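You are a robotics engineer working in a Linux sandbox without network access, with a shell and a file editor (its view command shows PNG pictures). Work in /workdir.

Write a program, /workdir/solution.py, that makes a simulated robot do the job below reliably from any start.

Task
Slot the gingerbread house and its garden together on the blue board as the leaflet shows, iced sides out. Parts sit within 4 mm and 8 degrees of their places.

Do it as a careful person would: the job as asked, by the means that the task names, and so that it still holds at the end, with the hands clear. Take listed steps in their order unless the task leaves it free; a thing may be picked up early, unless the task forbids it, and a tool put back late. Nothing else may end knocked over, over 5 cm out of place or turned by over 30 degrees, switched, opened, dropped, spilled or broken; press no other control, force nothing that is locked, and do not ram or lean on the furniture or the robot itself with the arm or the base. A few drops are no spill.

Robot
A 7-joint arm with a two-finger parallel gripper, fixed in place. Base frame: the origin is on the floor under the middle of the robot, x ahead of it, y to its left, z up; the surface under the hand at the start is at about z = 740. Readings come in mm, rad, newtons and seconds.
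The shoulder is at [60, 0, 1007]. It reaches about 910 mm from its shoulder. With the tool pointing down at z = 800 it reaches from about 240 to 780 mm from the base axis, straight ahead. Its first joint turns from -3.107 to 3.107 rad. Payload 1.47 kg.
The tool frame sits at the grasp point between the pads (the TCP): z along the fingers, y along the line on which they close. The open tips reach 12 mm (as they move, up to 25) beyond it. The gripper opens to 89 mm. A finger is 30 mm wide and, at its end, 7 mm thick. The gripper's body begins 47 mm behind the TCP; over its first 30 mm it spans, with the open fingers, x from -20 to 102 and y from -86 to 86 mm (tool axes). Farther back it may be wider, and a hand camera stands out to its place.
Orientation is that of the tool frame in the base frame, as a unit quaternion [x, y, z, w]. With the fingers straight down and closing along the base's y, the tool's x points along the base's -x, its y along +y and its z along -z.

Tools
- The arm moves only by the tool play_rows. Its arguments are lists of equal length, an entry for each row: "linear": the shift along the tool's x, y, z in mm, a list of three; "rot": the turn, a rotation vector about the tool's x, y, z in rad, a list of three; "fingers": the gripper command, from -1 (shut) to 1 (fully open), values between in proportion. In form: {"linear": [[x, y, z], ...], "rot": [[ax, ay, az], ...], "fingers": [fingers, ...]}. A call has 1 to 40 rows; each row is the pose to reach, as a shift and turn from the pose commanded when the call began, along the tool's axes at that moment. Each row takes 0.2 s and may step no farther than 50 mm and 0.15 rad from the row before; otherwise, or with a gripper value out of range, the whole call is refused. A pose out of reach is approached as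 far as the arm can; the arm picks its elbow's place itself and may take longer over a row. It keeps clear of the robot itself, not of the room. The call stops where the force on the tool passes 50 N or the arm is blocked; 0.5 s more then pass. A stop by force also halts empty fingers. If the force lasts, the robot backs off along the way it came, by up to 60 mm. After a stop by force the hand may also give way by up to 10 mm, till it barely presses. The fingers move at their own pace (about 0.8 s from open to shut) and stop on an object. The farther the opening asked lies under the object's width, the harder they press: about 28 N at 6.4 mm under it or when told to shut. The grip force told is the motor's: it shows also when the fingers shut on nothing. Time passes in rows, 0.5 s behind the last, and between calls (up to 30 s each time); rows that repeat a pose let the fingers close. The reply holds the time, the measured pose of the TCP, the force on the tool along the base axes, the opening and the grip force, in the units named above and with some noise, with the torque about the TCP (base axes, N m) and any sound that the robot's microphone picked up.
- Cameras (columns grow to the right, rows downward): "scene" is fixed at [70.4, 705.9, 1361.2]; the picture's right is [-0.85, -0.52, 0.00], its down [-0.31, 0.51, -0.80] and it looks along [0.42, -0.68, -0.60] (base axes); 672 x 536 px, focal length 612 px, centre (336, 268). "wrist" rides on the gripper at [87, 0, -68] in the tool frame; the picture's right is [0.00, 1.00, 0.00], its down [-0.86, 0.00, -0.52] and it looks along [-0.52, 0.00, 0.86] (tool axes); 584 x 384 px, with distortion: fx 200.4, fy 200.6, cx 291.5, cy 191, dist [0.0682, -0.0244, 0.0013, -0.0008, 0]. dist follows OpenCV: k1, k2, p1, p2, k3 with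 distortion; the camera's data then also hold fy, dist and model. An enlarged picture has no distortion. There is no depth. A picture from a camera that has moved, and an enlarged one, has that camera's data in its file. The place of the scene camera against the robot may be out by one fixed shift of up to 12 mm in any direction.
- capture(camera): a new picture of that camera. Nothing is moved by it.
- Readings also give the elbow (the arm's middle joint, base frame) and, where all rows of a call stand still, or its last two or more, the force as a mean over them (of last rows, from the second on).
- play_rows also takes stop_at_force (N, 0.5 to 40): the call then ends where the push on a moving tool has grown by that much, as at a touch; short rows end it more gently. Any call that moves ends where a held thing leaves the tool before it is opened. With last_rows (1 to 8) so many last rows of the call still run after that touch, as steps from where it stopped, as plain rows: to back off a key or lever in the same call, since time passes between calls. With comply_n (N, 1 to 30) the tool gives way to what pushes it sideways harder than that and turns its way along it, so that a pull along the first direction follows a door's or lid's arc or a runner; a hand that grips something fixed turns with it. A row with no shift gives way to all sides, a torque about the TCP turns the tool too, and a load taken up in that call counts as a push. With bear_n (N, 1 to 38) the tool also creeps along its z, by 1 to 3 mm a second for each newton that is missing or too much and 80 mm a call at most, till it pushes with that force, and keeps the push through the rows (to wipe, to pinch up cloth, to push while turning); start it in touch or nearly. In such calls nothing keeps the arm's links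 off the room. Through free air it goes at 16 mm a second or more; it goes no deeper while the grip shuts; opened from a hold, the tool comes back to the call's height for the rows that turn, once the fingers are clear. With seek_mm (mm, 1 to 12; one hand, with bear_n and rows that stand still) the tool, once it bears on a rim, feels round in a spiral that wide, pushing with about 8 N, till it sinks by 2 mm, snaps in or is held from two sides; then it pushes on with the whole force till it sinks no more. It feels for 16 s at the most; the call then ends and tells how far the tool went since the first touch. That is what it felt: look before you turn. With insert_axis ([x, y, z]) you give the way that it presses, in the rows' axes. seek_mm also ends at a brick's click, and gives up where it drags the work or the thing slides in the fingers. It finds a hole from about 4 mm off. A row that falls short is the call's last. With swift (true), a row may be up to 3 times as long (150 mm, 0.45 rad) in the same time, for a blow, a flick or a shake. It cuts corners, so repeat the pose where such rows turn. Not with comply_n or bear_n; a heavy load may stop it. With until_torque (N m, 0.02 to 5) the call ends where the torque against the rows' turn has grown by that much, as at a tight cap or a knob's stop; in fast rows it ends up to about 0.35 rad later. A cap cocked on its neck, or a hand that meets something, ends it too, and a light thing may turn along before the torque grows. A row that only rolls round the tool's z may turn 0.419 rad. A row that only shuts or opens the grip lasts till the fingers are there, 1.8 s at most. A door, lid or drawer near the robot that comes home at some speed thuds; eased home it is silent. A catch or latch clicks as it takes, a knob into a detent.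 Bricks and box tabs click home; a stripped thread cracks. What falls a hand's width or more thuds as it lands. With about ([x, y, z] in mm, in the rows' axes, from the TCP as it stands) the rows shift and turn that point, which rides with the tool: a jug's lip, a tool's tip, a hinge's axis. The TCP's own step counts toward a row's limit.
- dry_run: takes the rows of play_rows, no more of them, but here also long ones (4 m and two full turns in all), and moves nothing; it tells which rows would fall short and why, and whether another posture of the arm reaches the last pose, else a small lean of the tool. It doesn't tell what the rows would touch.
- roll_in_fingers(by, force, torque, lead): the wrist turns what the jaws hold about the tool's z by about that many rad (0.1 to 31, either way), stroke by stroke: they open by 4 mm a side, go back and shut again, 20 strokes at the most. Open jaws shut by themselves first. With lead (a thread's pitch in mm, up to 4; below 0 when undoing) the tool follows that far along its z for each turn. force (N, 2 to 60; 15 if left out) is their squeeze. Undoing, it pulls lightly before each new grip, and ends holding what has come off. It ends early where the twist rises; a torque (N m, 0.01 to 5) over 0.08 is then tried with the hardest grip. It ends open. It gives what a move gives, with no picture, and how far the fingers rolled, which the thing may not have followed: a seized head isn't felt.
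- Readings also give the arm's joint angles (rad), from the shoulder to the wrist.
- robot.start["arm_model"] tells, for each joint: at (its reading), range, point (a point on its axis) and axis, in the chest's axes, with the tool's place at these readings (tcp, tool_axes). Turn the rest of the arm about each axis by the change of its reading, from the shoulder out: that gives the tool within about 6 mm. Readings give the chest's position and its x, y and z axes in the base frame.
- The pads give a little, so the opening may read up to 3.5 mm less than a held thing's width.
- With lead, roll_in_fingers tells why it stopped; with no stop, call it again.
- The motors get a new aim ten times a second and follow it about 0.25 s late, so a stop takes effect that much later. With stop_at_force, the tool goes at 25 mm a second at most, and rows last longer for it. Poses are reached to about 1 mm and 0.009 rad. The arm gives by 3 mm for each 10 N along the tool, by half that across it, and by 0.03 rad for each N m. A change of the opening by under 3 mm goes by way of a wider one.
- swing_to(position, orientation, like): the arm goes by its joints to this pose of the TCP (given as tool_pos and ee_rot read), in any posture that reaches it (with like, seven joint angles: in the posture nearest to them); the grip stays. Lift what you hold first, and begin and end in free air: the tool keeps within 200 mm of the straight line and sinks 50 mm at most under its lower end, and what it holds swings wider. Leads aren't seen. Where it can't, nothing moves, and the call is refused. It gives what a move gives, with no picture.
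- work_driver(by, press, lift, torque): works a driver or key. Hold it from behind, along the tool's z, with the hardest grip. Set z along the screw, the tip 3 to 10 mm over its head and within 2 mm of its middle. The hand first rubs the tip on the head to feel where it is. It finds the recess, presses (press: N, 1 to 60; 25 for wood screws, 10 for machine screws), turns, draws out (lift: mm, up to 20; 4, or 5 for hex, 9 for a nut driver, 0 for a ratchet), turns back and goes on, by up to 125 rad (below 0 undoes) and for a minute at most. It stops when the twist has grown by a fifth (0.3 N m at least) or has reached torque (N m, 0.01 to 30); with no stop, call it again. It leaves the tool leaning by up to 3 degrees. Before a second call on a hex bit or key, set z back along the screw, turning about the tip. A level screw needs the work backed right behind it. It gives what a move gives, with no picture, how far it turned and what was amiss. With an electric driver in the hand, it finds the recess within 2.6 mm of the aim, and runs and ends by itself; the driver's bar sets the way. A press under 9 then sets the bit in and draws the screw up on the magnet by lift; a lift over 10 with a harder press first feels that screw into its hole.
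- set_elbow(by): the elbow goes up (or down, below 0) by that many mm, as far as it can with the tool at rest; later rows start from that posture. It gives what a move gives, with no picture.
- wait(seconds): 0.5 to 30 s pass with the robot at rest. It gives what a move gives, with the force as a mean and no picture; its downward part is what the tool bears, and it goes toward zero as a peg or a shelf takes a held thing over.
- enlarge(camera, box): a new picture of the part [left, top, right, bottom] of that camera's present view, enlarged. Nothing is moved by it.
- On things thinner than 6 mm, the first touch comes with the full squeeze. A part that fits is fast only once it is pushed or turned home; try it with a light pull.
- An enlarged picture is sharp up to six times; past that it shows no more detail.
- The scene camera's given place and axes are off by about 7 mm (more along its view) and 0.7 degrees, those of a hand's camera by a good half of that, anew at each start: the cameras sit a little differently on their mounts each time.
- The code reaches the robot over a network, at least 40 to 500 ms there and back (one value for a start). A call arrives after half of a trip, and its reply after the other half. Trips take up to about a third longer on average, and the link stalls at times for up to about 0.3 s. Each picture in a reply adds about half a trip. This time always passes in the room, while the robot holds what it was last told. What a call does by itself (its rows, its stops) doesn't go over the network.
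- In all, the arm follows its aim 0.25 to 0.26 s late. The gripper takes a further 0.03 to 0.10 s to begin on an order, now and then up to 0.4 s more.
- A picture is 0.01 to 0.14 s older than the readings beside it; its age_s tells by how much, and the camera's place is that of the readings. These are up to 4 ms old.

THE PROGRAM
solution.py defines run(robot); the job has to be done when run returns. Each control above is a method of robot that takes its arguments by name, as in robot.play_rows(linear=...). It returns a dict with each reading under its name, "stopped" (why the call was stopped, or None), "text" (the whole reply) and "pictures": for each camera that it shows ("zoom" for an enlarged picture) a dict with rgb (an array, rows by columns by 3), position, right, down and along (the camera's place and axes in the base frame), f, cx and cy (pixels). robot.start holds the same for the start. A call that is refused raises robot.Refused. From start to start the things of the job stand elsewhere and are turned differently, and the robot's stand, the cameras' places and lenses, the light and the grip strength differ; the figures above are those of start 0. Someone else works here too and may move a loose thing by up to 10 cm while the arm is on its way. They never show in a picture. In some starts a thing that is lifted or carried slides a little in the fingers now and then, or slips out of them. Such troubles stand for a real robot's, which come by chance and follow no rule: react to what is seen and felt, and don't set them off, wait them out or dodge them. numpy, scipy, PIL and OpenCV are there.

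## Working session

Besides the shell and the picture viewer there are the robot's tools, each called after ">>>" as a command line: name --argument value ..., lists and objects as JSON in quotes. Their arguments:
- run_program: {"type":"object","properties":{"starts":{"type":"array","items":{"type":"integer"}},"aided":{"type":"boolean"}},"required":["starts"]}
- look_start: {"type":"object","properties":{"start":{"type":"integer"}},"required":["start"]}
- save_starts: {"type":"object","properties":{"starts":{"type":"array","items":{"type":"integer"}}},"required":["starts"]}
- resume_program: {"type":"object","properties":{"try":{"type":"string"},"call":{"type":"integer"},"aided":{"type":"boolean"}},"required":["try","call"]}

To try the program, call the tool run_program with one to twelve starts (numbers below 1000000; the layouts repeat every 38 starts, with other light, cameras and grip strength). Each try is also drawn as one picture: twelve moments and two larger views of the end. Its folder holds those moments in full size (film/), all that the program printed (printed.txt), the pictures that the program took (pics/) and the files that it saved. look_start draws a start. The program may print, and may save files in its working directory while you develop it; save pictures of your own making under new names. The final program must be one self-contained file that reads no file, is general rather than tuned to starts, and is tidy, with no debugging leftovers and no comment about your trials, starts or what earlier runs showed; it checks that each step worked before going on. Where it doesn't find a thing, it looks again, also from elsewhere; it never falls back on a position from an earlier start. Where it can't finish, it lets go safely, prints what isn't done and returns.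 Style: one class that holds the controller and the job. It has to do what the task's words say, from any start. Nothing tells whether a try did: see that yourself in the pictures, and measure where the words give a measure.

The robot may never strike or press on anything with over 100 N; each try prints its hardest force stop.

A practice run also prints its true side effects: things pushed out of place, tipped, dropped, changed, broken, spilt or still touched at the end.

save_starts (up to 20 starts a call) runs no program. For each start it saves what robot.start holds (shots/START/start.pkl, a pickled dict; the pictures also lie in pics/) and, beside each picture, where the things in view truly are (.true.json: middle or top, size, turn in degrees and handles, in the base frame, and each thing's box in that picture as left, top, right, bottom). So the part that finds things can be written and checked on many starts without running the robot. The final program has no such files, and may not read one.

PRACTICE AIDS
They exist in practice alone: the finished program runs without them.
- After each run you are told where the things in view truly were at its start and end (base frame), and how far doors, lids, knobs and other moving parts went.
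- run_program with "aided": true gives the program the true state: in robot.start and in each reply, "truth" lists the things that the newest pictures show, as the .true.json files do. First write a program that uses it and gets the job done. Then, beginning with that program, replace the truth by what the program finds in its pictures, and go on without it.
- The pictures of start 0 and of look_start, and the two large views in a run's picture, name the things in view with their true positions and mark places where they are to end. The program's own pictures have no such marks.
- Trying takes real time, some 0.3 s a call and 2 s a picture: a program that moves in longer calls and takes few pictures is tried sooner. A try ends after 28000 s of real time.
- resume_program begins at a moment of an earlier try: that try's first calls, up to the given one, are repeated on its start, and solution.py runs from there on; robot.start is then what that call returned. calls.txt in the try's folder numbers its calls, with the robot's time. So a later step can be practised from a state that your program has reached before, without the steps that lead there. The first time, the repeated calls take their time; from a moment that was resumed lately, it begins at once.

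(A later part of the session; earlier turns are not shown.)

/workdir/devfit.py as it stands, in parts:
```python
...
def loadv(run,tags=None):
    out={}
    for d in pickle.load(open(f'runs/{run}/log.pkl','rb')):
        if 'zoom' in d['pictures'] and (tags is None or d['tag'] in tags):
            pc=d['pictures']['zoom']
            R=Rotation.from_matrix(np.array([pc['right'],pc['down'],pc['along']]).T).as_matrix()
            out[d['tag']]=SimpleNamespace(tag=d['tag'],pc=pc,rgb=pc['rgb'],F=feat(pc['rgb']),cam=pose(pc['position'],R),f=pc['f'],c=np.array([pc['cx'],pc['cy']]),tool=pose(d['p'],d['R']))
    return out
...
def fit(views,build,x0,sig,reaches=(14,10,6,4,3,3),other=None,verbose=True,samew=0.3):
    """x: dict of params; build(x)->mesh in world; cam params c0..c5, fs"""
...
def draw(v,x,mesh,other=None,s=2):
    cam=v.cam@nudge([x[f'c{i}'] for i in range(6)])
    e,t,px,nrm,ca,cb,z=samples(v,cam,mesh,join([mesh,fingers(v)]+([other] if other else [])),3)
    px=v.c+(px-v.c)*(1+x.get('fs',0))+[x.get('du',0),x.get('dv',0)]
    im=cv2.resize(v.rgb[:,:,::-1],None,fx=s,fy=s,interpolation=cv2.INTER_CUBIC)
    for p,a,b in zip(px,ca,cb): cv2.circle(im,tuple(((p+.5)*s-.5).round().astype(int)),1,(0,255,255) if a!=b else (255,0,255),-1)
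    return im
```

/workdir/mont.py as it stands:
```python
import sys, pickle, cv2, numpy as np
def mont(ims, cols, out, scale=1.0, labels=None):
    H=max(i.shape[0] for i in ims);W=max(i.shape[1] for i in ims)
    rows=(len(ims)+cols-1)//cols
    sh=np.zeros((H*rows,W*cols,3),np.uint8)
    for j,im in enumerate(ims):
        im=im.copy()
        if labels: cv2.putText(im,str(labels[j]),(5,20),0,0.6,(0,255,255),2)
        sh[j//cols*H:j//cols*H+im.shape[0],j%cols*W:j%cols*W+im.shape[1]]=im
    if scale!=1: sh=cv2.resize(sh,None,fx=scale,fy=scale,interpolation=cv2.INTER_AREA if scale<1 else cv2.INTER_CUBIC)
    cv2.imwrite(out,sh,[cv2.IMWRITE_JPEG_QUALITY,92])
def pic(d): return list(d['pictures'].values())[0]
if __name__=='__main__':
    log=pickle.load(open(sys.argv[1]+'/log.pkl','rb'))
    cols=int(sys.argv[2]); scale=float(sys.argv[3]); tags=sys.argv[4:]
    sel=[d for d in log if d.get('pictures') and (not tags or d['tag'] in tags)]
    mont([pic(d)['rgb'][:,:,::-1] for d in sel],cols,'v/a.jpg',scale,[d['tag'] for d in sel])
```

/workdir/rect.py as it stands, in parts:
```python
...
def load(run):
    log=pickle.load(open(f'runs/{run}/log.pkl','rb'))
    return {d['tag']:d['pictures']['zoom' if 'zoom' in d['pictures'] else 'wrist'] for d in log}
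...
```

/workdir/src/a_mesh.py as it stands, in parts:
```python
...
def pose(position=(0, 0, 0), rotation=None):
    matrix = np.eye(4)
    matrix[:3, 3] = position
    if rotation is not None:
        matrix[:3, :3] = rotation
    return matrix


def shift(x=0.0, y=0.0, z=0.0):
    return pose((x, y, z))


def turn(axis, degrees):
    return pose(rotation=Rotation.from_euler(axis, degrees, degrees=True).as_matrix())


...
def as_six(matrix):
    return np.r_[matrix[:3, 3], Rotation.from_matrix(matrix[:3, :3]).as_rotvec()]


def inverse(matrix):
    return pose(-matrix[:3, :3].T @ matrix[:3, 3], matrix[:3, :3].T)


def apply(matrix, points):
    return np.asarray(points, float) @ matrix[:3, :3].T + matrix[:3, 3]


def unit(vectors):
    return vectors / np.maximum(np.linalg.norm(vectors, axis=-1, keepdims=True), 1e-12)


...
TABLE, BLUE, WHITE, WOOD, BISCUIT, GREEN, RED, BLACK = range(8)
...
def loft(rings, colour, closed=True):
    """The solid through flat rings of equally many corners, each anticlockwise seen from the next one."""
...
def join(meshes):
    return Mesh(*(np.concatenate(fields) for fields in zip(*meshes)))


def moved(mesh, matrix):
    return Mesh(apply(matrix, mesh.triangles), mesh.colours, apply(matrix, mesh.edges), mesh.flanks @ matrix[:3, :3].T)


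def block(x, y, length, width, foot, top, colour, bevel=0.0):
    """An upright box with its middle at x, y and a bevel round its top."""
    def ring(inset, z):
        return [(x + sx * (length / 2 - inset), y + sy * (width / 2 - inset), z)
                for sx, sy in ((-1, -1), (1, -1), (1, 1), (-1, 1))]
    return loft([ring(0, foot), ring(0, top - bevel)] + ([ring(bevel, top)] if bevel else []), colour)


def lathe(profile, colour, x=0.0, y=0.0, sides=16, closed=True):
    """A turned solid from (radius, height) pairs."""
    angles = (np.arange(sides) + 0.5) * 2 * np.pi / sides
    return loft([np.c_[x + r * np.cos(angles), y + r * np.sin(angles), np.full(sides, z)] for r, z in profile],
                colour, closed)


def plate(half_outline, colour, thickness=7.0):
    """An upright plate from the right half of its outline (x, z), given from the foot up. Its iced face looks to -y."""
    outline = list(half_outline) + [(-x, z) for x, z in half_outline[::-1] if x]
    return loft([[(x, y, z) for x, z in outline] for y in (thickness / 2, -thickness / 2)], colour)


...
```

View /workdir/v/a.jpg

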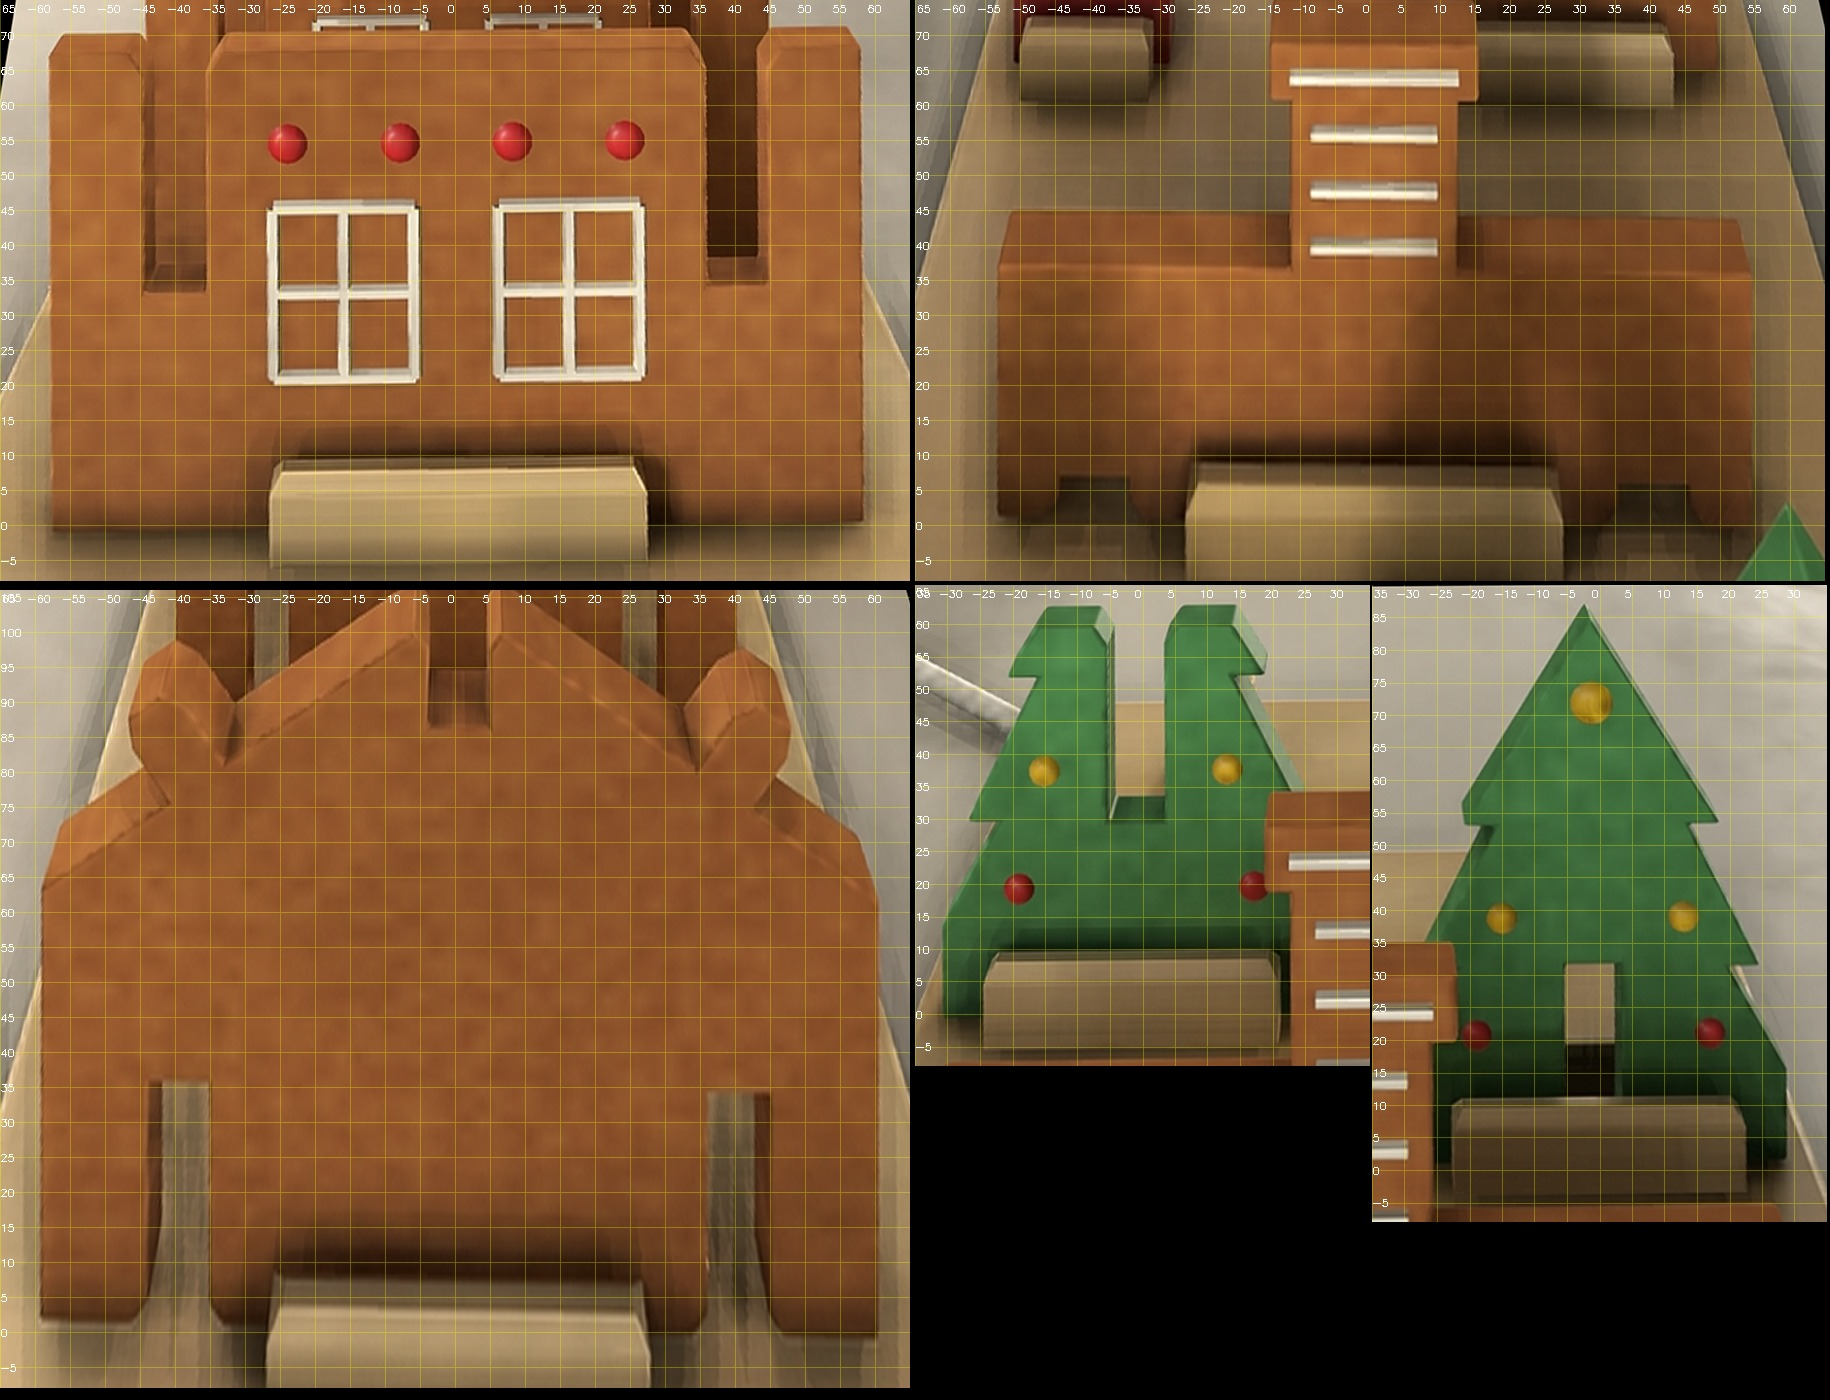

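View /workdir/v/b.jpg

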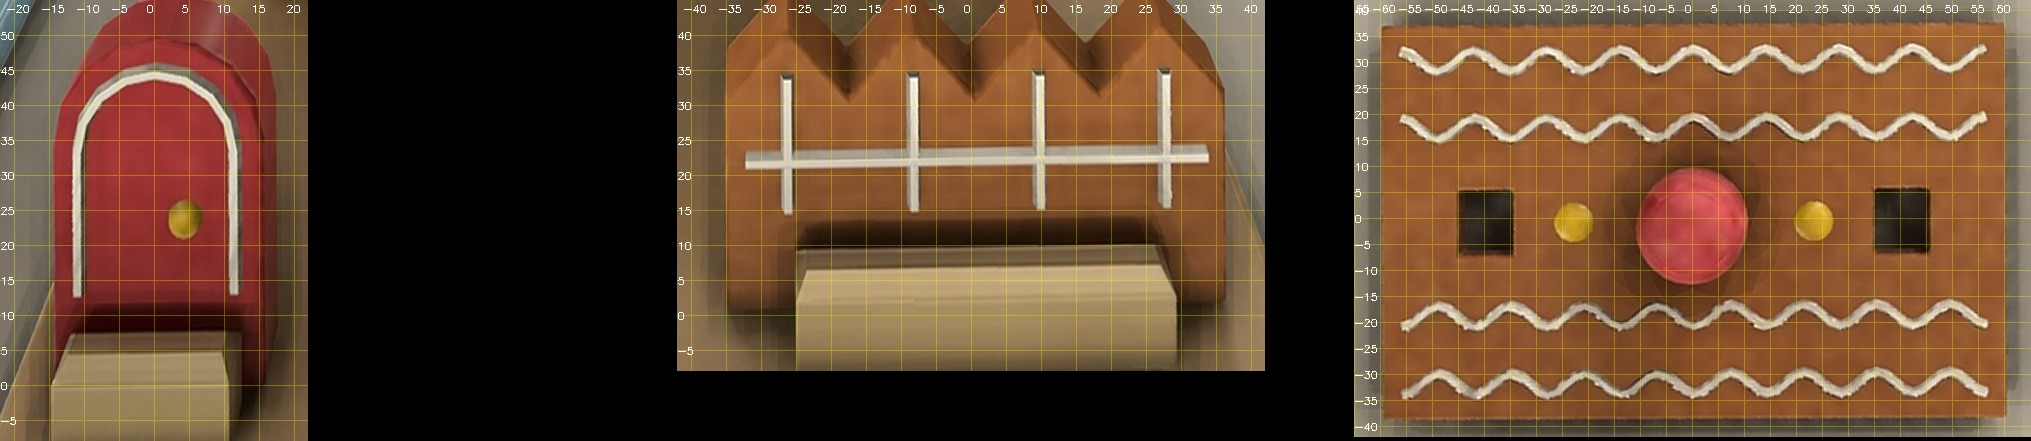

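```bash
cd /workdir; cat >> shapes_dev.py <<'E'
PARTS0=dict(
 th=7.0,
 w_l=58,w_h=68,w_s=40,w_g=4.4,w_d=34,w_c=2,w_cz=3,w_e=1.5,
 g_l=60,g_e=62,g_s=40,g_g=4.4,g_d=35,g_c=2,g_cz=3,g_a=35,g_n=4.4,g_nz=86,g_nc=2,g_ncz=3,g_p=45,g_pw=4.5,g_ph=14,g_pc=2,g_pcz=3,
 r_l=54,r_h=36,r_s=40,r_g=5,r_d=6,r_c=2,r_cz=3,r_w=12,r_w2=15,r_h2=60,r_h3=68,
 t_l=30,t_h0=14,t_x1=21,t_h1=30,t_x2=25.5,t_x3=15.5,t_h2=52,t_x4=19.5,t_top=84,t_g=4.3,t_d=30,s_h=60,s_d=30,s_x=14,s_c=2,s_cz=3,
 d_l=15,d_h=35, f_l=36,f_h=30,f_t=40,
 k_l=75,k_w=110,k_b=2.5,k_gap=8,k_rh=12,k_rl=54,k_rt=44,k_rd=24,k_rf=54,k_sx=30,k_sy=85,
 o_x=38,o_y=60,o_t=7,o_hy=40,o_hw=5.3,o_hx=6.2,o_r0=11,o_r1=10.5,o_h1=20,o_r2=7.5,o_h2=24.5,o_r3=3,o_h3=26,
 l_r=11.5,l_c=56.5,l_s=2.7)
def outlines(d):
    p=SimpleNamespace(**d); a=np.radians(p.g_a); u=np.array([-np.cos(a),np.sin(a)]); n=np.array([np.sin(a),np.cos(a)]); e=np.array([p.g_l,p.g_e])
    sl=lambda s,h: tuple(e+u*s+n*h)
    P=p.g_p*0+p.g_p
    s0=P-20
    zs=lambda x: p.g_e+(p.g_l-x)*np.tan(a)
    O={}
    O['wall']=[(p.w_l,0),(p.w_l,p.w_h-p.w_cz),(p.w_l-p.w_e,p.w_h),(p.w_s+p.w_g+p.w_c,p.w_h),(p.w_s+p.w_g,p.w_h-p.w_cz),(p.w_s+p.w_g,p.w_d),(p.w_s-p.w_g,p.w_d),(p.w_s-p.w_g,p.w_h-p.w_cz),(p.w_s-p.w_g-p.w_c,p.w_h)]
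    O['gable']=[(p.g_s-p.g_g-p.g_c,0),(p.g_s-p.g_g,p.g_cz),(p.g_s-p.g_g,p.g_d),(p.g_s+p.g_g,p.g_d),(p.g_s+p.g_g,p.g_cz),(p.g_s+p.g_g+p.g_c,0),(p.g_l,0),(p.g_l,p.g_e),
      sl(s0-p.g_pw,0),sl(s0-p.g_pw,p.g_ph-p.g_pcz),sl(s0-p.g_pw+p.g_pc,p.g_ph),sl(s0+p.g_pw-p.g_pc,p.g_ph),sl(s0+p.g_pw,p.g_ph-p.g_pcz),sl(s0+p.g_pw,0),
      (p.g_n+p.g_nc,zs(p.g_n+p.g_nc)),(p.g_n,zs(p.g_n+p.g_nc)-p.g_ncz),(p.g_n,p.g_nz)]
    O['ridge']=[(p.r_s-p.r_g-p.r_c,0),(p.r_s-p.r_g,p.r_cz),(p.r_s-p.r_g,p.r_d),(p.r_s+p.r_g,p.r_d),(p.r_s+p.r_g,p.r_cz),(p.r_s+p.r_g+p.r_c,0),(p.r_l,0),(p.r_l,p.r_h),(p.r_w,p.r_h),(p.r_w,p.r_h2),(p.r_w2,p.r_h2),(p.r_w2,p.r_h3)]
    side=[(p.t_l,0),(p.t_l,p.t_h0),(p.t_x1,p.t_h1),(p.t_x2,p.t_h1),(p.t_x3,p.t_h2),(p.t_x4,p.t_h2)]
    O['tall']=[(p.t_g,p.t_d),(p.t_g,p.s_cz),(p.t_g+p.s_c,0)]+side+[(0,p.t_top)]
    O['short']=side+[(p.s_x,p.s_h),(p.t_g+p.s_c,p.s_h),(p.t_g,p.s_h-p.s_cz),(p.t_g,p.s_d)]
    O['door']=[(p.d_l,0)]+[(p.d_l*np.cos(t),p.d_h+p.d_l*np.sin(t)) for t in np.radians(np.arange(0,90,15))]+[(0,p.d_h+p.d_l)]
    O['fence']=[(p.f_l,0),(p.f_l,p.f_h),(p.f_l*.75,p.f_t),(p.f_l/2,p.f_h),(p.f_l/4,p.f_t),(0,p.f_h)]
    return O
COL=dict(wall=BISCUIT,gable=BISCUIT,ridge=BISCUIT,fence=BISCUIT,tall=GREEN,short=GREEN,door=RED)
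def rack(d,small):
    p=SimpleNamespace(**d); m=[block(0,0,2*p.k_l,2*p.k_w,-10,0,WOOD,p.k_b)]
    S=[(-53,-90,p.k_rd),(30,-90,p.k_rf),(0,-33,p.k_rl),(-40,27,p.k_rt),(40,27,p.k_rt)] if small else [(0,y,p.k_rl) for y in (-90,-33,27,88)]
    for x,y,l in S:
        for s in (-1,1): m.append(block(x,y+s*(p.k_gap+5)/2,l,5,0,p.k_rh,WOOD,2))
    if small: m+=[lathe([(9,0),(7,16)],WOOD,s*p.k_sx,p.k_sy) for s in (-1,1)]
    return join(m)
def roof(d):
    p=SimpleNamespace(**d)
    half=[(0,-p.o_y),(p.o_x,-p.o_y),(p.o_x,p.o_y),(0,p.o_y),(0,p.o_hy+p.o_hw),(p.o_hx,p.o_hy+p.o_hw),(p.o_hx,p.o_hy-p.o_hw),(0,p.o_hy-p.o_hw),(0,-p.o_hy+p.o_hw),(p.o_hx,-p.o_hy+p.o_hw),(p.o_hx,-p.o_hy-p.o_hw),(0,-p.o_hy-p.o_hw)]
    h=loft([[(x,y,z) for x,y in half] for z in (0,p.o_t)],BISCUIT)
    return join([h,moved(h,turn('z',180)),lathe([(p.o_r0,p.o_t),(p.o_r1,p.o_h1),(p.o_r2,p.o_h2),(p.o_r3,p.o_h3)],RED)])
def lolly(d):
    p=SimpleNamespace(**d)
    return join([lathe([(p.l_s,0),(p.l_s,p.l_c-9)],WHITE,sides=12),lathe([(p.l_r*np.sin(t),p.l_c-p.l_r*np.cos(t)) for t in np.radians(np.arange(10,180,16))],RED,sides=20)])
E
cat > t4.py <<'E'
from devfit import *
from mont import mont
import functools
V=loadv('008_start4'); bx=pickle.load(open('board_x.pkl','rb'))
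cam={k:bx[k] for k in ('c0','c1','c2','c3','c4','c5','du','dv')}
@functools.lru_cache(500)
def cplate(o,c,th): return plate(o,c,th)
@functools.lru_cache(500)
def crack(items,small): return rack(dict(items),small)
def T(x,n): return shift(x[n+'X'],x[n+'Y'],x['Z'])@turn('z',x[n+'A'])@turn('x',x.get(n+'T',0))
def run(objs,rk,small,tags,pre):
    x=dict(PARTS0,**cam,Z=751)
    sig={'*':0,'Z':1,'th':0.3}
    for n,(kind,X,Y,A) in list(objs.items())+[('K',rk)]:
        x.update({n+'X':X,n+'Y':Y,n+'A':A,n+'T':0}); sig.update({n+'X':3,n+'Y':3,n+'A':2,n+'T':0.01})
    def build(x):
        O=outlines({k:x[k] for k in PARTS0})
        return join([moved(cplate(tuple(O[o[0]]),COL[o[0]],x['th']),T(x,n)) for n,o in objs.items()]+[moved(crack(tuple((k,x[k]) for k in PARTS0 if k[0]=='k'),small),T(x,'K'))])
    vs=[v for k,v in V.items() if k[:2] in tags]
    x,sd,S=fit(vs,build,x,sig,(14,10,7))
    sig.update({k:1.5 for k in PARTS0 if k[:2] in pre})
    x,sd,S=fit(vs,build,x,sig,(12,9,7,5,4,3))
    print(' '.join(f'{k}={x[k]:.2f}' for k in sd))
    return x,build(x)
x,m=run(dict(W1=('wall',474,195,-72),W2=('wall',528,212,-72),G1=('gable',585,231,-72),G2=('gable',643,250,-72)),('',559,222,-72),False,('wf','gf','ws','gb'),('w_','g_','k_'))
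ims=[draw(V[k],x,m,s=1.3) for k in ('gf0','ws1')]
x,m=run(dict(R=('ridge',521,-283,-93),D=('door',467,-227,-93),F=('fence',462,-310,-93),S=('short',583,-247,-93),TT=('tall',578,-327,-93)),('',554,-285,-93),True,('sb','sf','st'),('r_','t_','s_','d_','f_','k_'))
ims+=[draw(V[k],x,m,s=1.3) for k in ('st0','sf2')]
x=dict(PARTS0,**cam,Z=741,OX=366,OY=235,OA=2); sig={'*':0,'Z':1,'OX':3,'OY':3,'OA':2}; sig.update({k:1.5 for k in PARTS0 if k[:2]=='o_'})
b=lambda x: moved(roof(x),T(x,'O'))
x,sd,S=fit([v for k,v in V.items() if k[:4]=='roof'],b,x,sig,(12,9,7,5,4,3)); print(' '.join(f'{k}={x[k]:.2f}' for k in sd))
ims+=[draw(V['roofc1'],x,b(x),s=1.3)]
x=dict(PARTS0,**cam,Z=752,LX=370,LY=-79,LA=-78,LT=81); sig={'*':0,'Z':2,'LX':5,'LY':5,'LA':3,'LT':2}; sig.update({k:1.5 for k in PARTS0 if k[:2]=='l_'})
b=lambda x: moved(lolly(x),T(x,'L')@shift(0,0,-x['l_c']))
x,sd,S=fit([v for k,v in V.items() if k[:3]=='lol'],b,x,sig,(20,12,9,7,5,4,3)); print(' '.join(f'{k}={x[k]:.2f}' for k in sd))
ims+=[draw(V['lolb0'],x,b(x),s=1.3)]
mont(ims,2,'v/a.jpg')
E
python3 t4.py | grep -v " med "
```

```text
th=6.81 w_l=57.79 w_h=67.54 w_s=39.97 w_g=4.51 w_d=33.60 w_c=1.28 w_cz=3.17 w_e=0.11 g_l=59.88 g_e=61.15 g_s=40.12 g_g=4.47 g_d=34.49 g_c=1.36 g_cz=2.50 g_a=35.11 g_n=4.28 g_nz=85.29 g_nc=1.71 g_ncz=3.38 g_p=47.30 g_pw=4.71 g_ph=13.11 g_pc=1.87 g_pcz=3.58 k_l=74.78 k_w=109.68 k_b=2.10 k_gap=9.58 k_rh=12.11 k_rl=53.66 k_rt=44.00 k_rd=24.00 k_rf=54.00 k_sx=30.00 k_sy=85.00 Z=751.45 W1X=473.48 W1Y=194.67 W1A=-71.37 W1T=-0.00 W2X=527.63 W2Y=212.73 W2A=-71.31 W2T=-0.00 G1X=585.28 G1Y=230.97 G1A=-71.37 G1T=-0.00 G2X=642.98 G2Y=250.24 G2A=-71.35 G2T=0.00 KX=559.46 KY=222.17 KA=-71.53 KT=-0.00
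th=6.27 r_l=53.96 r_h=35.77 r_s=39.95 r_g=4.64 r_d=5.60 r_c=1.46 r_cz=3.82 r_w=11.91 r_w2=14.75 r_h2=59.96 r_h3=67.92 t_l=29.93 t_h0=13.49 t_x1=20.71 t_h1=29.94 t_x2=25.82 t_x3=14.83 t_h2=52.10 t_x4=19.80 t_top=84.19 t_g=4.44 t_d=30.63 s_h=59.58 s_d=29.51 s_x=14.90 s_c=1.46 s_cz=3.09 d_l=14.79 d_h=34.87 f_l=36.08 f_h=29.70 f_t=39.69 k_l=74.56 k_w=109.15 k_b=1.07 k_gap=9.21 k_rh=12.43 k_rl=52.08 k_rt=44.22 k_rd=24.08 k_rf=51.81 k_sx=32.17 k_sy=84.30 Z=751.26 RX=520.80 RY=-283.41 RA=-92.38 RT=-0.00 DX=465.98 DY=-227.90 DA=-92.49 DT=-0.00 FX=462.64 FY=-310.84 FA=-92.23 FT=-0.00 SX=582.42 SY=-245.99 SA=-92.60 ST=0.00 TTX=579.34 TTY=-326.10 TTA=-92.46 TTT=0.00 KX=553.83 KY=-284.96 KA=-92.47 KT=-0.02
o_x=38.04 o_y=59.97 o_t=6.51 o_hy=40.15 o_hw=5.25 o_hx=5.85 o_r0=10.44 o_r1=10.26 o_h1=18.63 o_r2=7.64 o_h2=23.66 o_r3=3.00 o_h3=26.00 Z=741.43 OX=366.60 OY=235.54 OA=2.23
l_r=11.27 l_c=55.43 l_s=2.49 Z=753.40 LX=372.21 LY=-79.43 LA=-77.07 LT=80.37
```

View /workdir/v/a.jpg

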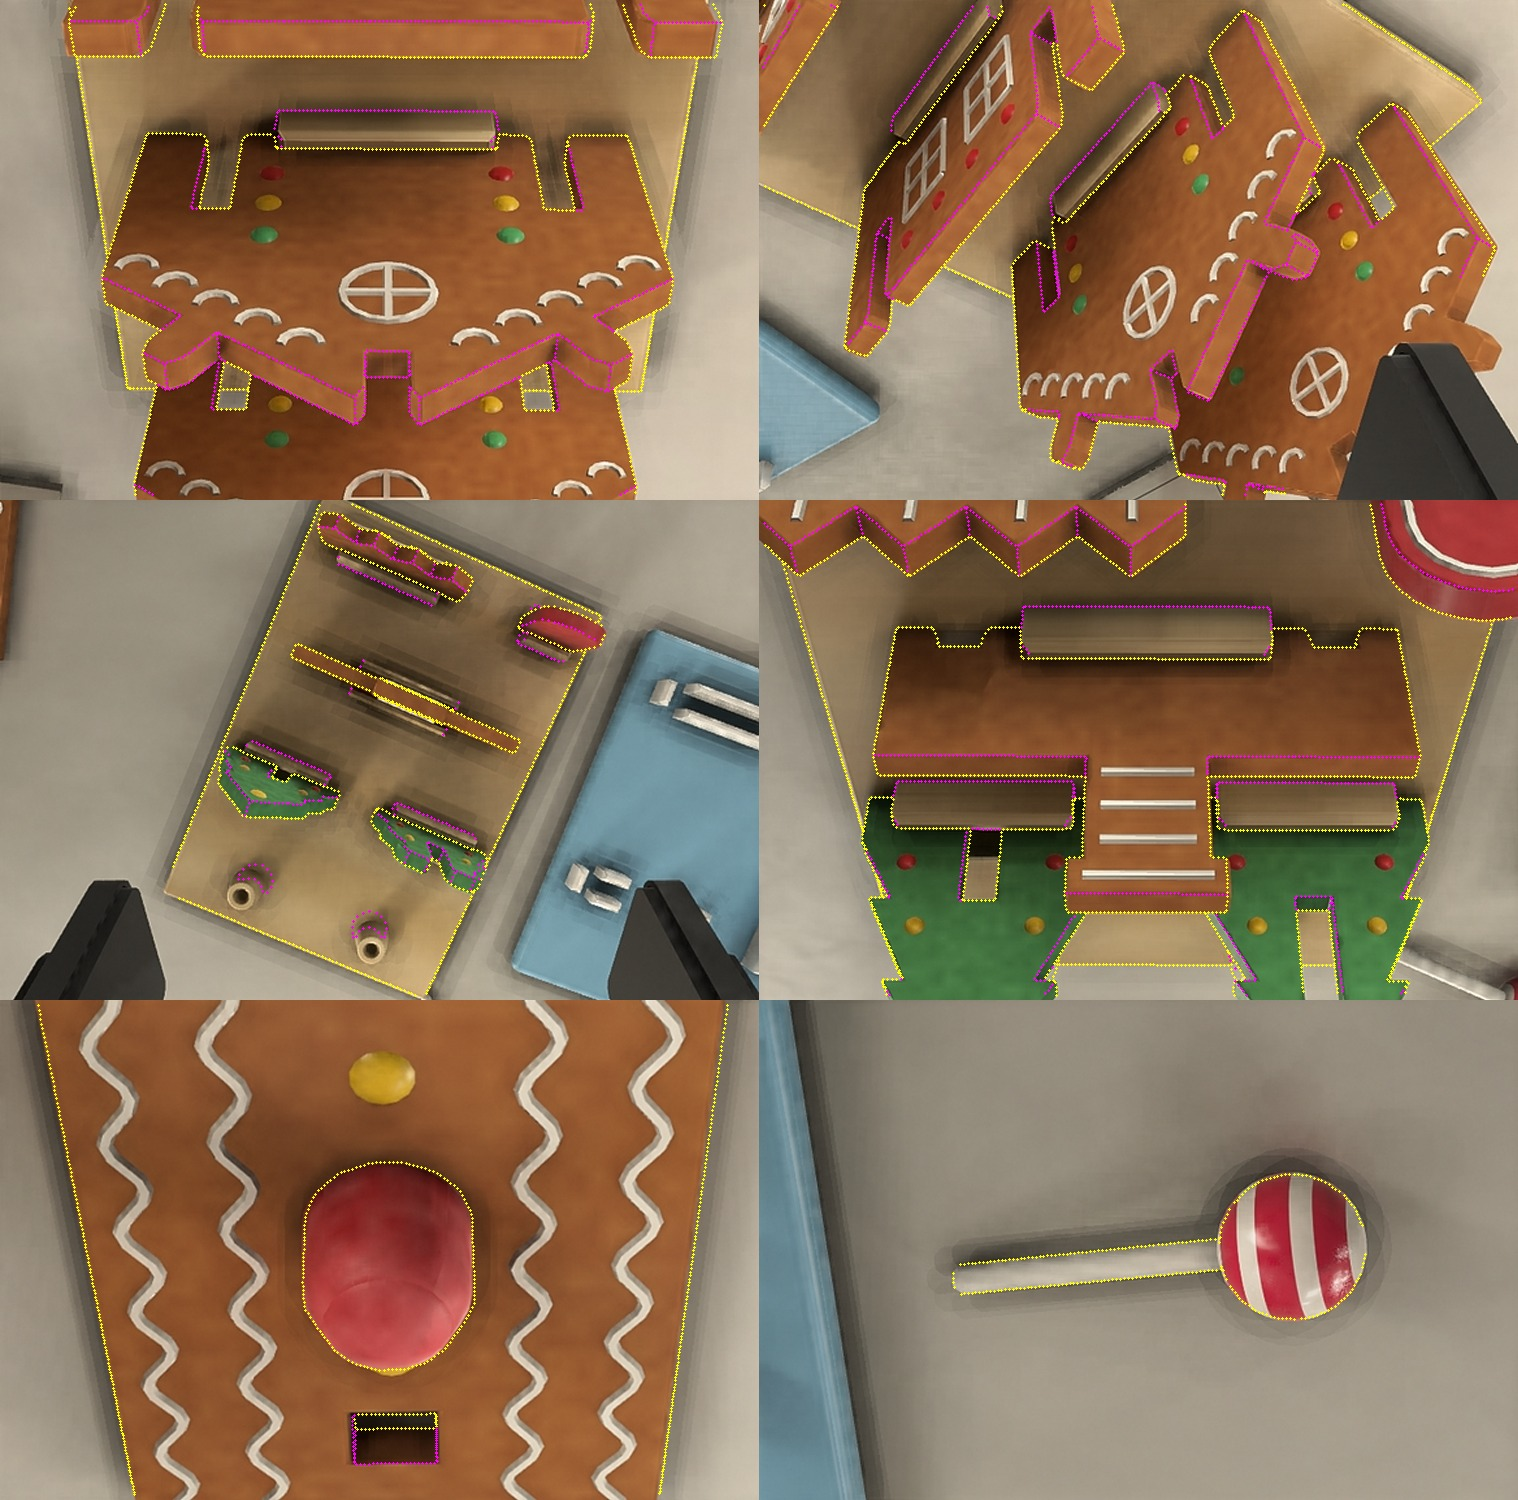

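```bash
cd /workdir
cat > src/b_kit.py <<'E'


# ---------------------------------------------------------------- the kit

SLOPE = 35.0                      # of the roof, degrees
PEG = np.array([37.6, 77.7])      # foot of a gable's peg (x, z)
BALL_RADIUS, STICK_LENGTH = 11.3, 56.0      # the length is taken from the ball's middle


def gable_outline():
    up, out = (np.array([-np.cos(np.radians(SLOPE)), np.sin(np.radians(SLOPE))]),
               np.array([np.sin(np.radians(SLOPE)), np.cos(np.radians(SLOPE))]))
    peg = [tuple(PEG + a * up + b * out) for a, b in
           ((-4.6, 0), (-4.6, 10), (-2.8, 13.5), (2.8, 13.5), (4.6, 10), (4.6, 0))]
    return [(34, 0), (35.5, 3), (35.5, 35), (44.5, 35), (44.5, 3), (46, 0), (60, 0), (60, 62),
            *peg, (6, 99.8), (4.4, 96.5), (4.4, 86)]


def board_mesh():
    parts = [block(0, 0, 260, 190, -12, 0, BLUE, 2.5)]
    rails = [(-30, -33.3, 42, 5)]
    for s in (-1, 1):
        rails += [(-30 + s * 18.4, -27.8, 5, 6), (76, -66 + s * 6.5, 56, 5), (76 + s * 39.3, -66, 5, 12),
                  (86 + s * 33.3, 35, 5, 12)]
        for t in (-1, 1):
            rails += [(-30 + s * 40 + t * 6.5, 22, 5, 54), (-30 + s * 40, 22 + t * 61.3, 12, 5),
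                      (86 + s * 16.5, 35 + t * 6.5, 15, 5)]
        parts.append(lathe([(9, 0), (7, 16), (4.1, 16), (3, 14), (3, 0)], WHITE, -30 + s * 36, -68, closed=False))
    return join(parts + [block(*rail, 0, 12, WHITE, 2) for rail in rails])


def rack_mesh(slots, sockets=()):
    rails = [block(x, y + s * 7.2, length, 5, 0, 12, WOOD, 2) for _, x, y, length in slots for s in (-1, 1)]
    return join([block(0, 0, 150, 220, -10, 0, WOOD, 2), *rails,
                 *(lathe([(9, 0), (7, 16)], WOOD, x, y) for x, y in sockets)])


def roof_mesh():
    outline = [(0, -60), (38, -60), (38, 60), (0, 60), (0, 45.3), (5.9, 45.3), (5.9, 34.7), (0, 34.7),
               (0, -34.7), (5.9, -34.7), (5.9, -45.3), (0, -45.3)]
    half = loft([[(x, y, z) for x, y in outline] for z in (0, 7)], BISCUIT)
    return join([half, moved(half, turn("z", 180)), lathe([(10.5, 7), (10.3, 19.2), (7.6, 24.2), (3, 26)], RED)])


def lollipop_mesh():
    """The ball's middle is the origin and the stick points along -z."""
    ball = [(BALL_RADIUS * np.sin(t), -BALL_RADIUS * np.cos(t)) for t in np.radians(np.arange(10, 180, 16))]
    return join([lathe([(2.5, -STICK_LENGTH), (2.5, -9)], WHITE, sides=12), lathe(ball, RED, sides=20)])


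TREE_SIDE = [(30, 0), (30, 14), (21, 30), (26, 30), (15, 52), (20, 52)]

# What stands in the racks: (kind, x, y, length of the rails).
SLOTS = {
    "wall rack": [("wall", 0, -90, 54), ("wall", 0, -33, 54), ("gable", 0, 27.5, 54), ("gable", 0, 88, 54)],
    "garden rack": [("door", -53, -90, 24), ("fence", 30, -90, 52), ("ridge", 0, -33, 52),
                    ("short tree", -40, 27, 44), ("tall tree", 40, 27, 44)],
}

MESHES = {
    "board": board_mesh(),
    "wall rack": rack_mesh(SLOTS["wall rack"]),
    "garden rack": rack_mesh(SLOTS["garden rack"], [(-36, 85), (36, 85)]),
    "wall": plate([(58, 0), (58, 68), (46, 68), (44.5, 65), (44.5, 34), (35.5, 34), (35.5, 65), (34, 68)], BISCUIT),
    "gable": plate(gable_outline(), BISCUIT),
    "ridge": plate([(34, 0), (35.4, 3.5), (35.4, 6), (44.6, 6), (44.6, 3.5), (46, 0), (54, 0), (54, 36), (12, 36),
                    (12, 60), (15, 60), (15, 68)], BISCUIT),
    "door": plate([(15, 0), *((15 * np.cos(t), 35 + 15 * np.sin(t)) for t in np.radians(np.arange(0, 90, 15))),
                   (0, 50)], RED),
    "fence": plate([(36, 0), (36, 30), (27, 40), (18, 30), (9, 40), (0, 30)], BISCUIT),
    "short tree": plate([*TREE_SIDE, (15, 60), (6, 60), (4.4, 57), (4.4, 30)], GREEN),
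    "tall tree": plate([(4.4, 31), (4.4, 3), (6, 0), *TREE_SIDE, (0, 84)], GREEN),
    "roof": roof_mesh(),
    "lollipop": lollipop_mesh(),
}
E
cat > src/c_kin.py <<'E'


# ---------------------------------------------------------------- the arm's kinematics

def forward(model, joints):
    """For n joint vectors: the tool's poses (n, 4, 4) and each joint's point and axis (n, 7, 3)."""
    joints = np.atleast_2d(joints)
    rotation, offset = np.tile(np.eye(3), (len(joints), 1, 1)), np.zeros((len(joints), 3))
    points, axes = [], []
    for k in range(7):
        points.append(rotation @ model.points[k] + offset)
        axes.append(rotation @ model.axes[k])
        angle = (joints[:, k] - model.at[k])[:, None, None]
        skew = np.cross(np.eye(3), model.axes[k])
        rotation = rotation @ (np.eye(3) + np.sin(angle) * skew + (1 - np.cos(angle)) * (skew @ skew))
        offset = points[-1] - rotation @ model.points[k]
    tools = np.tile(np.eye(4), (len(joints), 1, 1))
    tools[:, :3, :3], tools[:, :3, 3] = rotation @ model.tool[:3, :3], rotation @ model.tool[:3, 3] + offset
    return tools, np.stack(points, axis=1), np.stack(axes, axis=1)


def solve_joints(model, goals, joints, steps=40):
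    """Joint vectors for n tool poses, near the given ones and off the joints' ends, and how far each falls short (mm)."""
    joints, lever = np.array(joints, float), 300.0
    low, high = model.range.T
    for step in range(steps + 1):
        tools, points, axes = forward(model, joints)
        twist = Rotation.from_matrix(goals[:, :3, :3] @ tools[:, :3, :3].transpose(0, 2, 1)).as_rotvec()
        error = np.c_[(goals[:, :3, 3] - tools[:, :3, 3]) / lever, twist]
        if step == steps:
            return joints, np.linalg.norm(error, axis=1) * lever
        jacobian = np.concatenate([np.cross(axes, tools[:, None, :3, 3] - points) / lever, axes], axis=2)
        wish = 0.6 * (np.clip(joints, low + 0.45, high - 0.45) - joints)
        wish[:, [2, 4]] -= 0.08 * joints[:, [2, 4]]
        wish *= step < steps - 6
        rest = error - np.einsum("nk,nki->ni", wish, jacobian)
        gram = jacobian.transpose(0, 2, 1) @ jacobian + 1e-3 * np.eye(6)
        change = wish + (jacobian @ np.linalg.solve(gram, rest[..., None]))[..., 0]
        change /= np.maximum(1, np.abs(change).max(axis=1, keepdims=True) / 0.4)
        joints = np.clip(joints + change, low + 0.03, high - 0.03)


def arm_model(start):
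    given, chest = start["arm_model"], pose(start["chest position"], np.array(start["chest axes"]).T)
    return SimpleNamespace(at=np.array(given["at"]), range=np.array(given["range"]),
                           points=apply(chest, given["point"]), axes=unit(np.array(given["axis"]) @ chest[:3, :3].T),
                           tool=chest @ pose(given["tcp"], Rotation.from_matrix(np.array(given["tool_axes"]).T).as_matrix()))
E
cat > exp_base.py <<'E'

import pickle
DOWN = turn('y', 180)
CAM = pose([86.6, 0, -68.4], np.array([[0, 1, 0], [-0.8553, 0, -0.518], [-0.518, 0, 0.8553]]).T)
class X:
    def __init__(s, robot):
        s.r = robot; s.log = []; s.f = 1.0; s.model = arm_model(robot.start); s.take(robot.start); s.cmd = s.T.copy()
    def take(s, rep):
        s.rep = rep
        if 'tool_pos' in rep:
            s.T = pose(rep['tool_pos'], Rotation.from_quat(rep['ee_rot']).as_matrix()); s.q = np.array(rep['joint angles'])
        return rep
    def keep(s, tag, rep):
        d = dict(rep); d.update(tag=tag, p=s.T[:3, 3].copy(), R=s.T[:3, :3].copy(), q=s.q.copy(), width=s.rep.get('grip_width')); s.log.append(d); return rep
    def ik(s, T):
        az = np.arctan2(T[1, 3], T[0, 3] - 60)
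        seeds = np.array([[az + a, 0.2, -a, 1.8, 0, 1.2, j] for a in (0, -.6, .6) for j in (-2.3, 0, 2.3)])
        q, e = solve_joints(s.model, np.tile(T, (len(seeds), 1, 1)), seeds)
        c = e + np.abs(q[:, 2]) + 3 * np.maximum(0, np.abs(q[:, 6]) - 2.7)
        return q[c.argmin()], e[c.argmin()]
    def swing(s, T, say=True):
        q, e = s.ik(T); t = s.rep['time']
        s.take(s.r.swing_to(position=T[:3, 3].tolist(), orientation=Rotation.from_matrix(T[:3, :3]).as_quat().tolist(), like=q.tolist()))
        s.cmd = T.copy()
        if say: print('swing', T[:3, 3].round(), 'ik', q.round(2), round(e, 1), 'dq', (s.q - q).round(2), s.err(), 'dt %.1f' % (s.rep['time'] - t), s.rep['stopped'])
    def err(s):
        e = as_six(inverse(s.cmd) @ s.T); return f'err {e[:3].round(1)} {np.degrees(e[3:]).round(2)}'
    def line(s, T, f=None, step=25, hold=0, **kw):
        if f is not None: s.f = f
        six = as_six(inverse(s.cmd) @ T)
        n = int(max(1, np.ceil(np.linalg.norm(six[:3]) / step), np.ceil(np.linalg.norm(six[3:]) / 0.14)))
        ts = [(i + 1) / n for i in range(n)] + [1] * hold
        s.take(s.r.play_rows(linear=[(six[:3] * t).tolist() for t in ts], rot=[(six[3:] * t).tolist() for t in ts], fingers=[s.f] * len(ts), **kw))
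        s.cmd = T.copy() if not s.rep['stopped'] else s.T.copy()
    def zoom_at(s, tag, P, half):
        q = apply(inverse(s.T @ CAM), P); u, v = 291.5 + 200.4 * q[0] / q[2], 191 + 200.6 * q[1] / q[2]
        h = 200.4 * half / q[2]; w = h * 584 / 384
        return s.keep(tag, s.r.enlarge(camera='wrist', box=[int(b) for b in (max(0, u - w), max(0, v - h), min(584, u + w), min(384, v + h))]))
    def zoom_scene(s, tag, P, half):
        pc = s.r.start['pictures']['scene']; d = np.asarray(P) - pc['position']; z = d @ pc['along']
        u, v = pc['cx'] + pc['f'] * (d @ pc['right']) / z, pc['cy'] + pc['f'] * (d @ pc['down']) / z
        h = pc['f'] * half / z; w = h * 672 / 536
        return s.keep(tag, s.r.enlarge(camera='scene', box=[int(b) for b in (max(0, u - w), max(0, v - h), min(672, u + w), min(536, v + h))]))
    def save(s): pickle.dump(s.log, open('log.pkl', 'wb'))
def view(P, dist, yaw, pitch):
    R = turn('z', yaw) @ turn('y', pitch) @ DOWN
    return shift(*(np.asarray(P) - dist * (R @ CAM)[:3, 2] - (R @ CAM)[:3, 3])) @ R
E
cat src/a_mesh.py src/b_kit.py src/c_kin.py exp_base.py > solution.py; cat >> solution.py <<'E'

def run(robot):
    np.set_printoptions(suppress=True, linewidth=200)
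    a = X(robot); a.keep('start', robot.start)
    B = np.array([588, 4, 755.0])
    k = 0
    for P, dist, yaw, pitch in ((B + [0, 150, 0], 330, -60, 0), (B + [0, -150, 0], 330, -60, 0), (B + [-130, 0, 0], 330, -60, 0), (B, 260, -150, 0), (B, 260, -150, 30), (B + [0, 120, 0], 300, -240, 0), (B + [0, -120, 0], 300, -240, 0), (B, 260, -300, -20), (B, 240, 0, -20), (B, 240, 0, 25)):
        a.swing(view(P, dist, yaw, pitch))
        a.take(robot.wait(seconds=0.5)); print('   waited', a.err())
        a.zoom_at(f'b{k}', B, 100); k += 1
    T = shift(520, 0, 1000) @ turn('z', -90) @ DOWN
    a.swing(T)
    for d in ((0, 0, 30), (0, 0, 30), (0.5, 0, 0), (0.5, 0, 0), (0.5, 0, 0), (-0.5, 0, 0), (-0.5, 0, 0), (-0.5, 0, 0), (0, 1, 0), (0, -1, 0), (0, -1, 0), (0, 0, 0), (0, 0, 0), (0, 0, -20), (0, 0, 20)):
        a.line(a.cmd @ shift(*d), step=10); print(d, a.err(), a.rep['ft_force'], a.rep['time'])
    for i in range(4):
        a.take(robot.wait(seconds=1)); print('   waited', a.err(), a.rep['ft_force'])
    c = robot.start['pictures']['scene']['position']; P = np.array([520, 150, 950.0]); v = unit(P - c); side = unit(np.cross(v, [0, 0, 1])); dn = np.cross(v, side)
    for name, R in (('side', np.array([np.cross(v, dn), v, dn]).T), ('front', np.array([v, np.cross(dn, v), dn]).T)):
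        a.swing(pose(P, R))
        for f in (1, -0.45, -1):
            a.line(a.cmd, f=f, hold=5); print(name, f, a.rep['grip_width'], a.err())
            a.zoom_scene(f'{name}{f}', apply(a.T, [0, 0, -70]), 110)
            if name == 'side': a.keep(f'w{f}', robot.capture(camera='wrist'))
    a.save()
E
python3 - <<'E'
import json
for s in range(38):
    for c in ('scene','wrist'):
        for t in json.load(open(f'/workdir/shots/{s}/pics/000_{c}.true.json'))['things']:
            if t['name'] not in ('house board','gingerbread side wall','gingerbread gable','gingerbread roof panel','striped lollipop','chimney ridge','biscuit door','gingerbread fence','short tree half','tall tree half','biscuit rack'): print(s,c,t)
E
```

```text
28 scene {'name': 'leaflet', 'centre': [856.0, -33.0, 873.0], 'size': [420.0, 193.0, 265.0], 'yaw': -95.0, 'tilt': 0, 'foot_top_z': [740.0, 1005.0], 'box': [366, 64, 548, 270]}
28 wrist {'name': 'leaflet', 'centre': [856.0, -33.0, 873.0], 'size': [420.0, 193.0, 265.0], 'yaw': -95.0, 'tilt': 0, 'foot_top_z': [740.0, 1005.0], 'box': [166, 264, 368, 363]}
```

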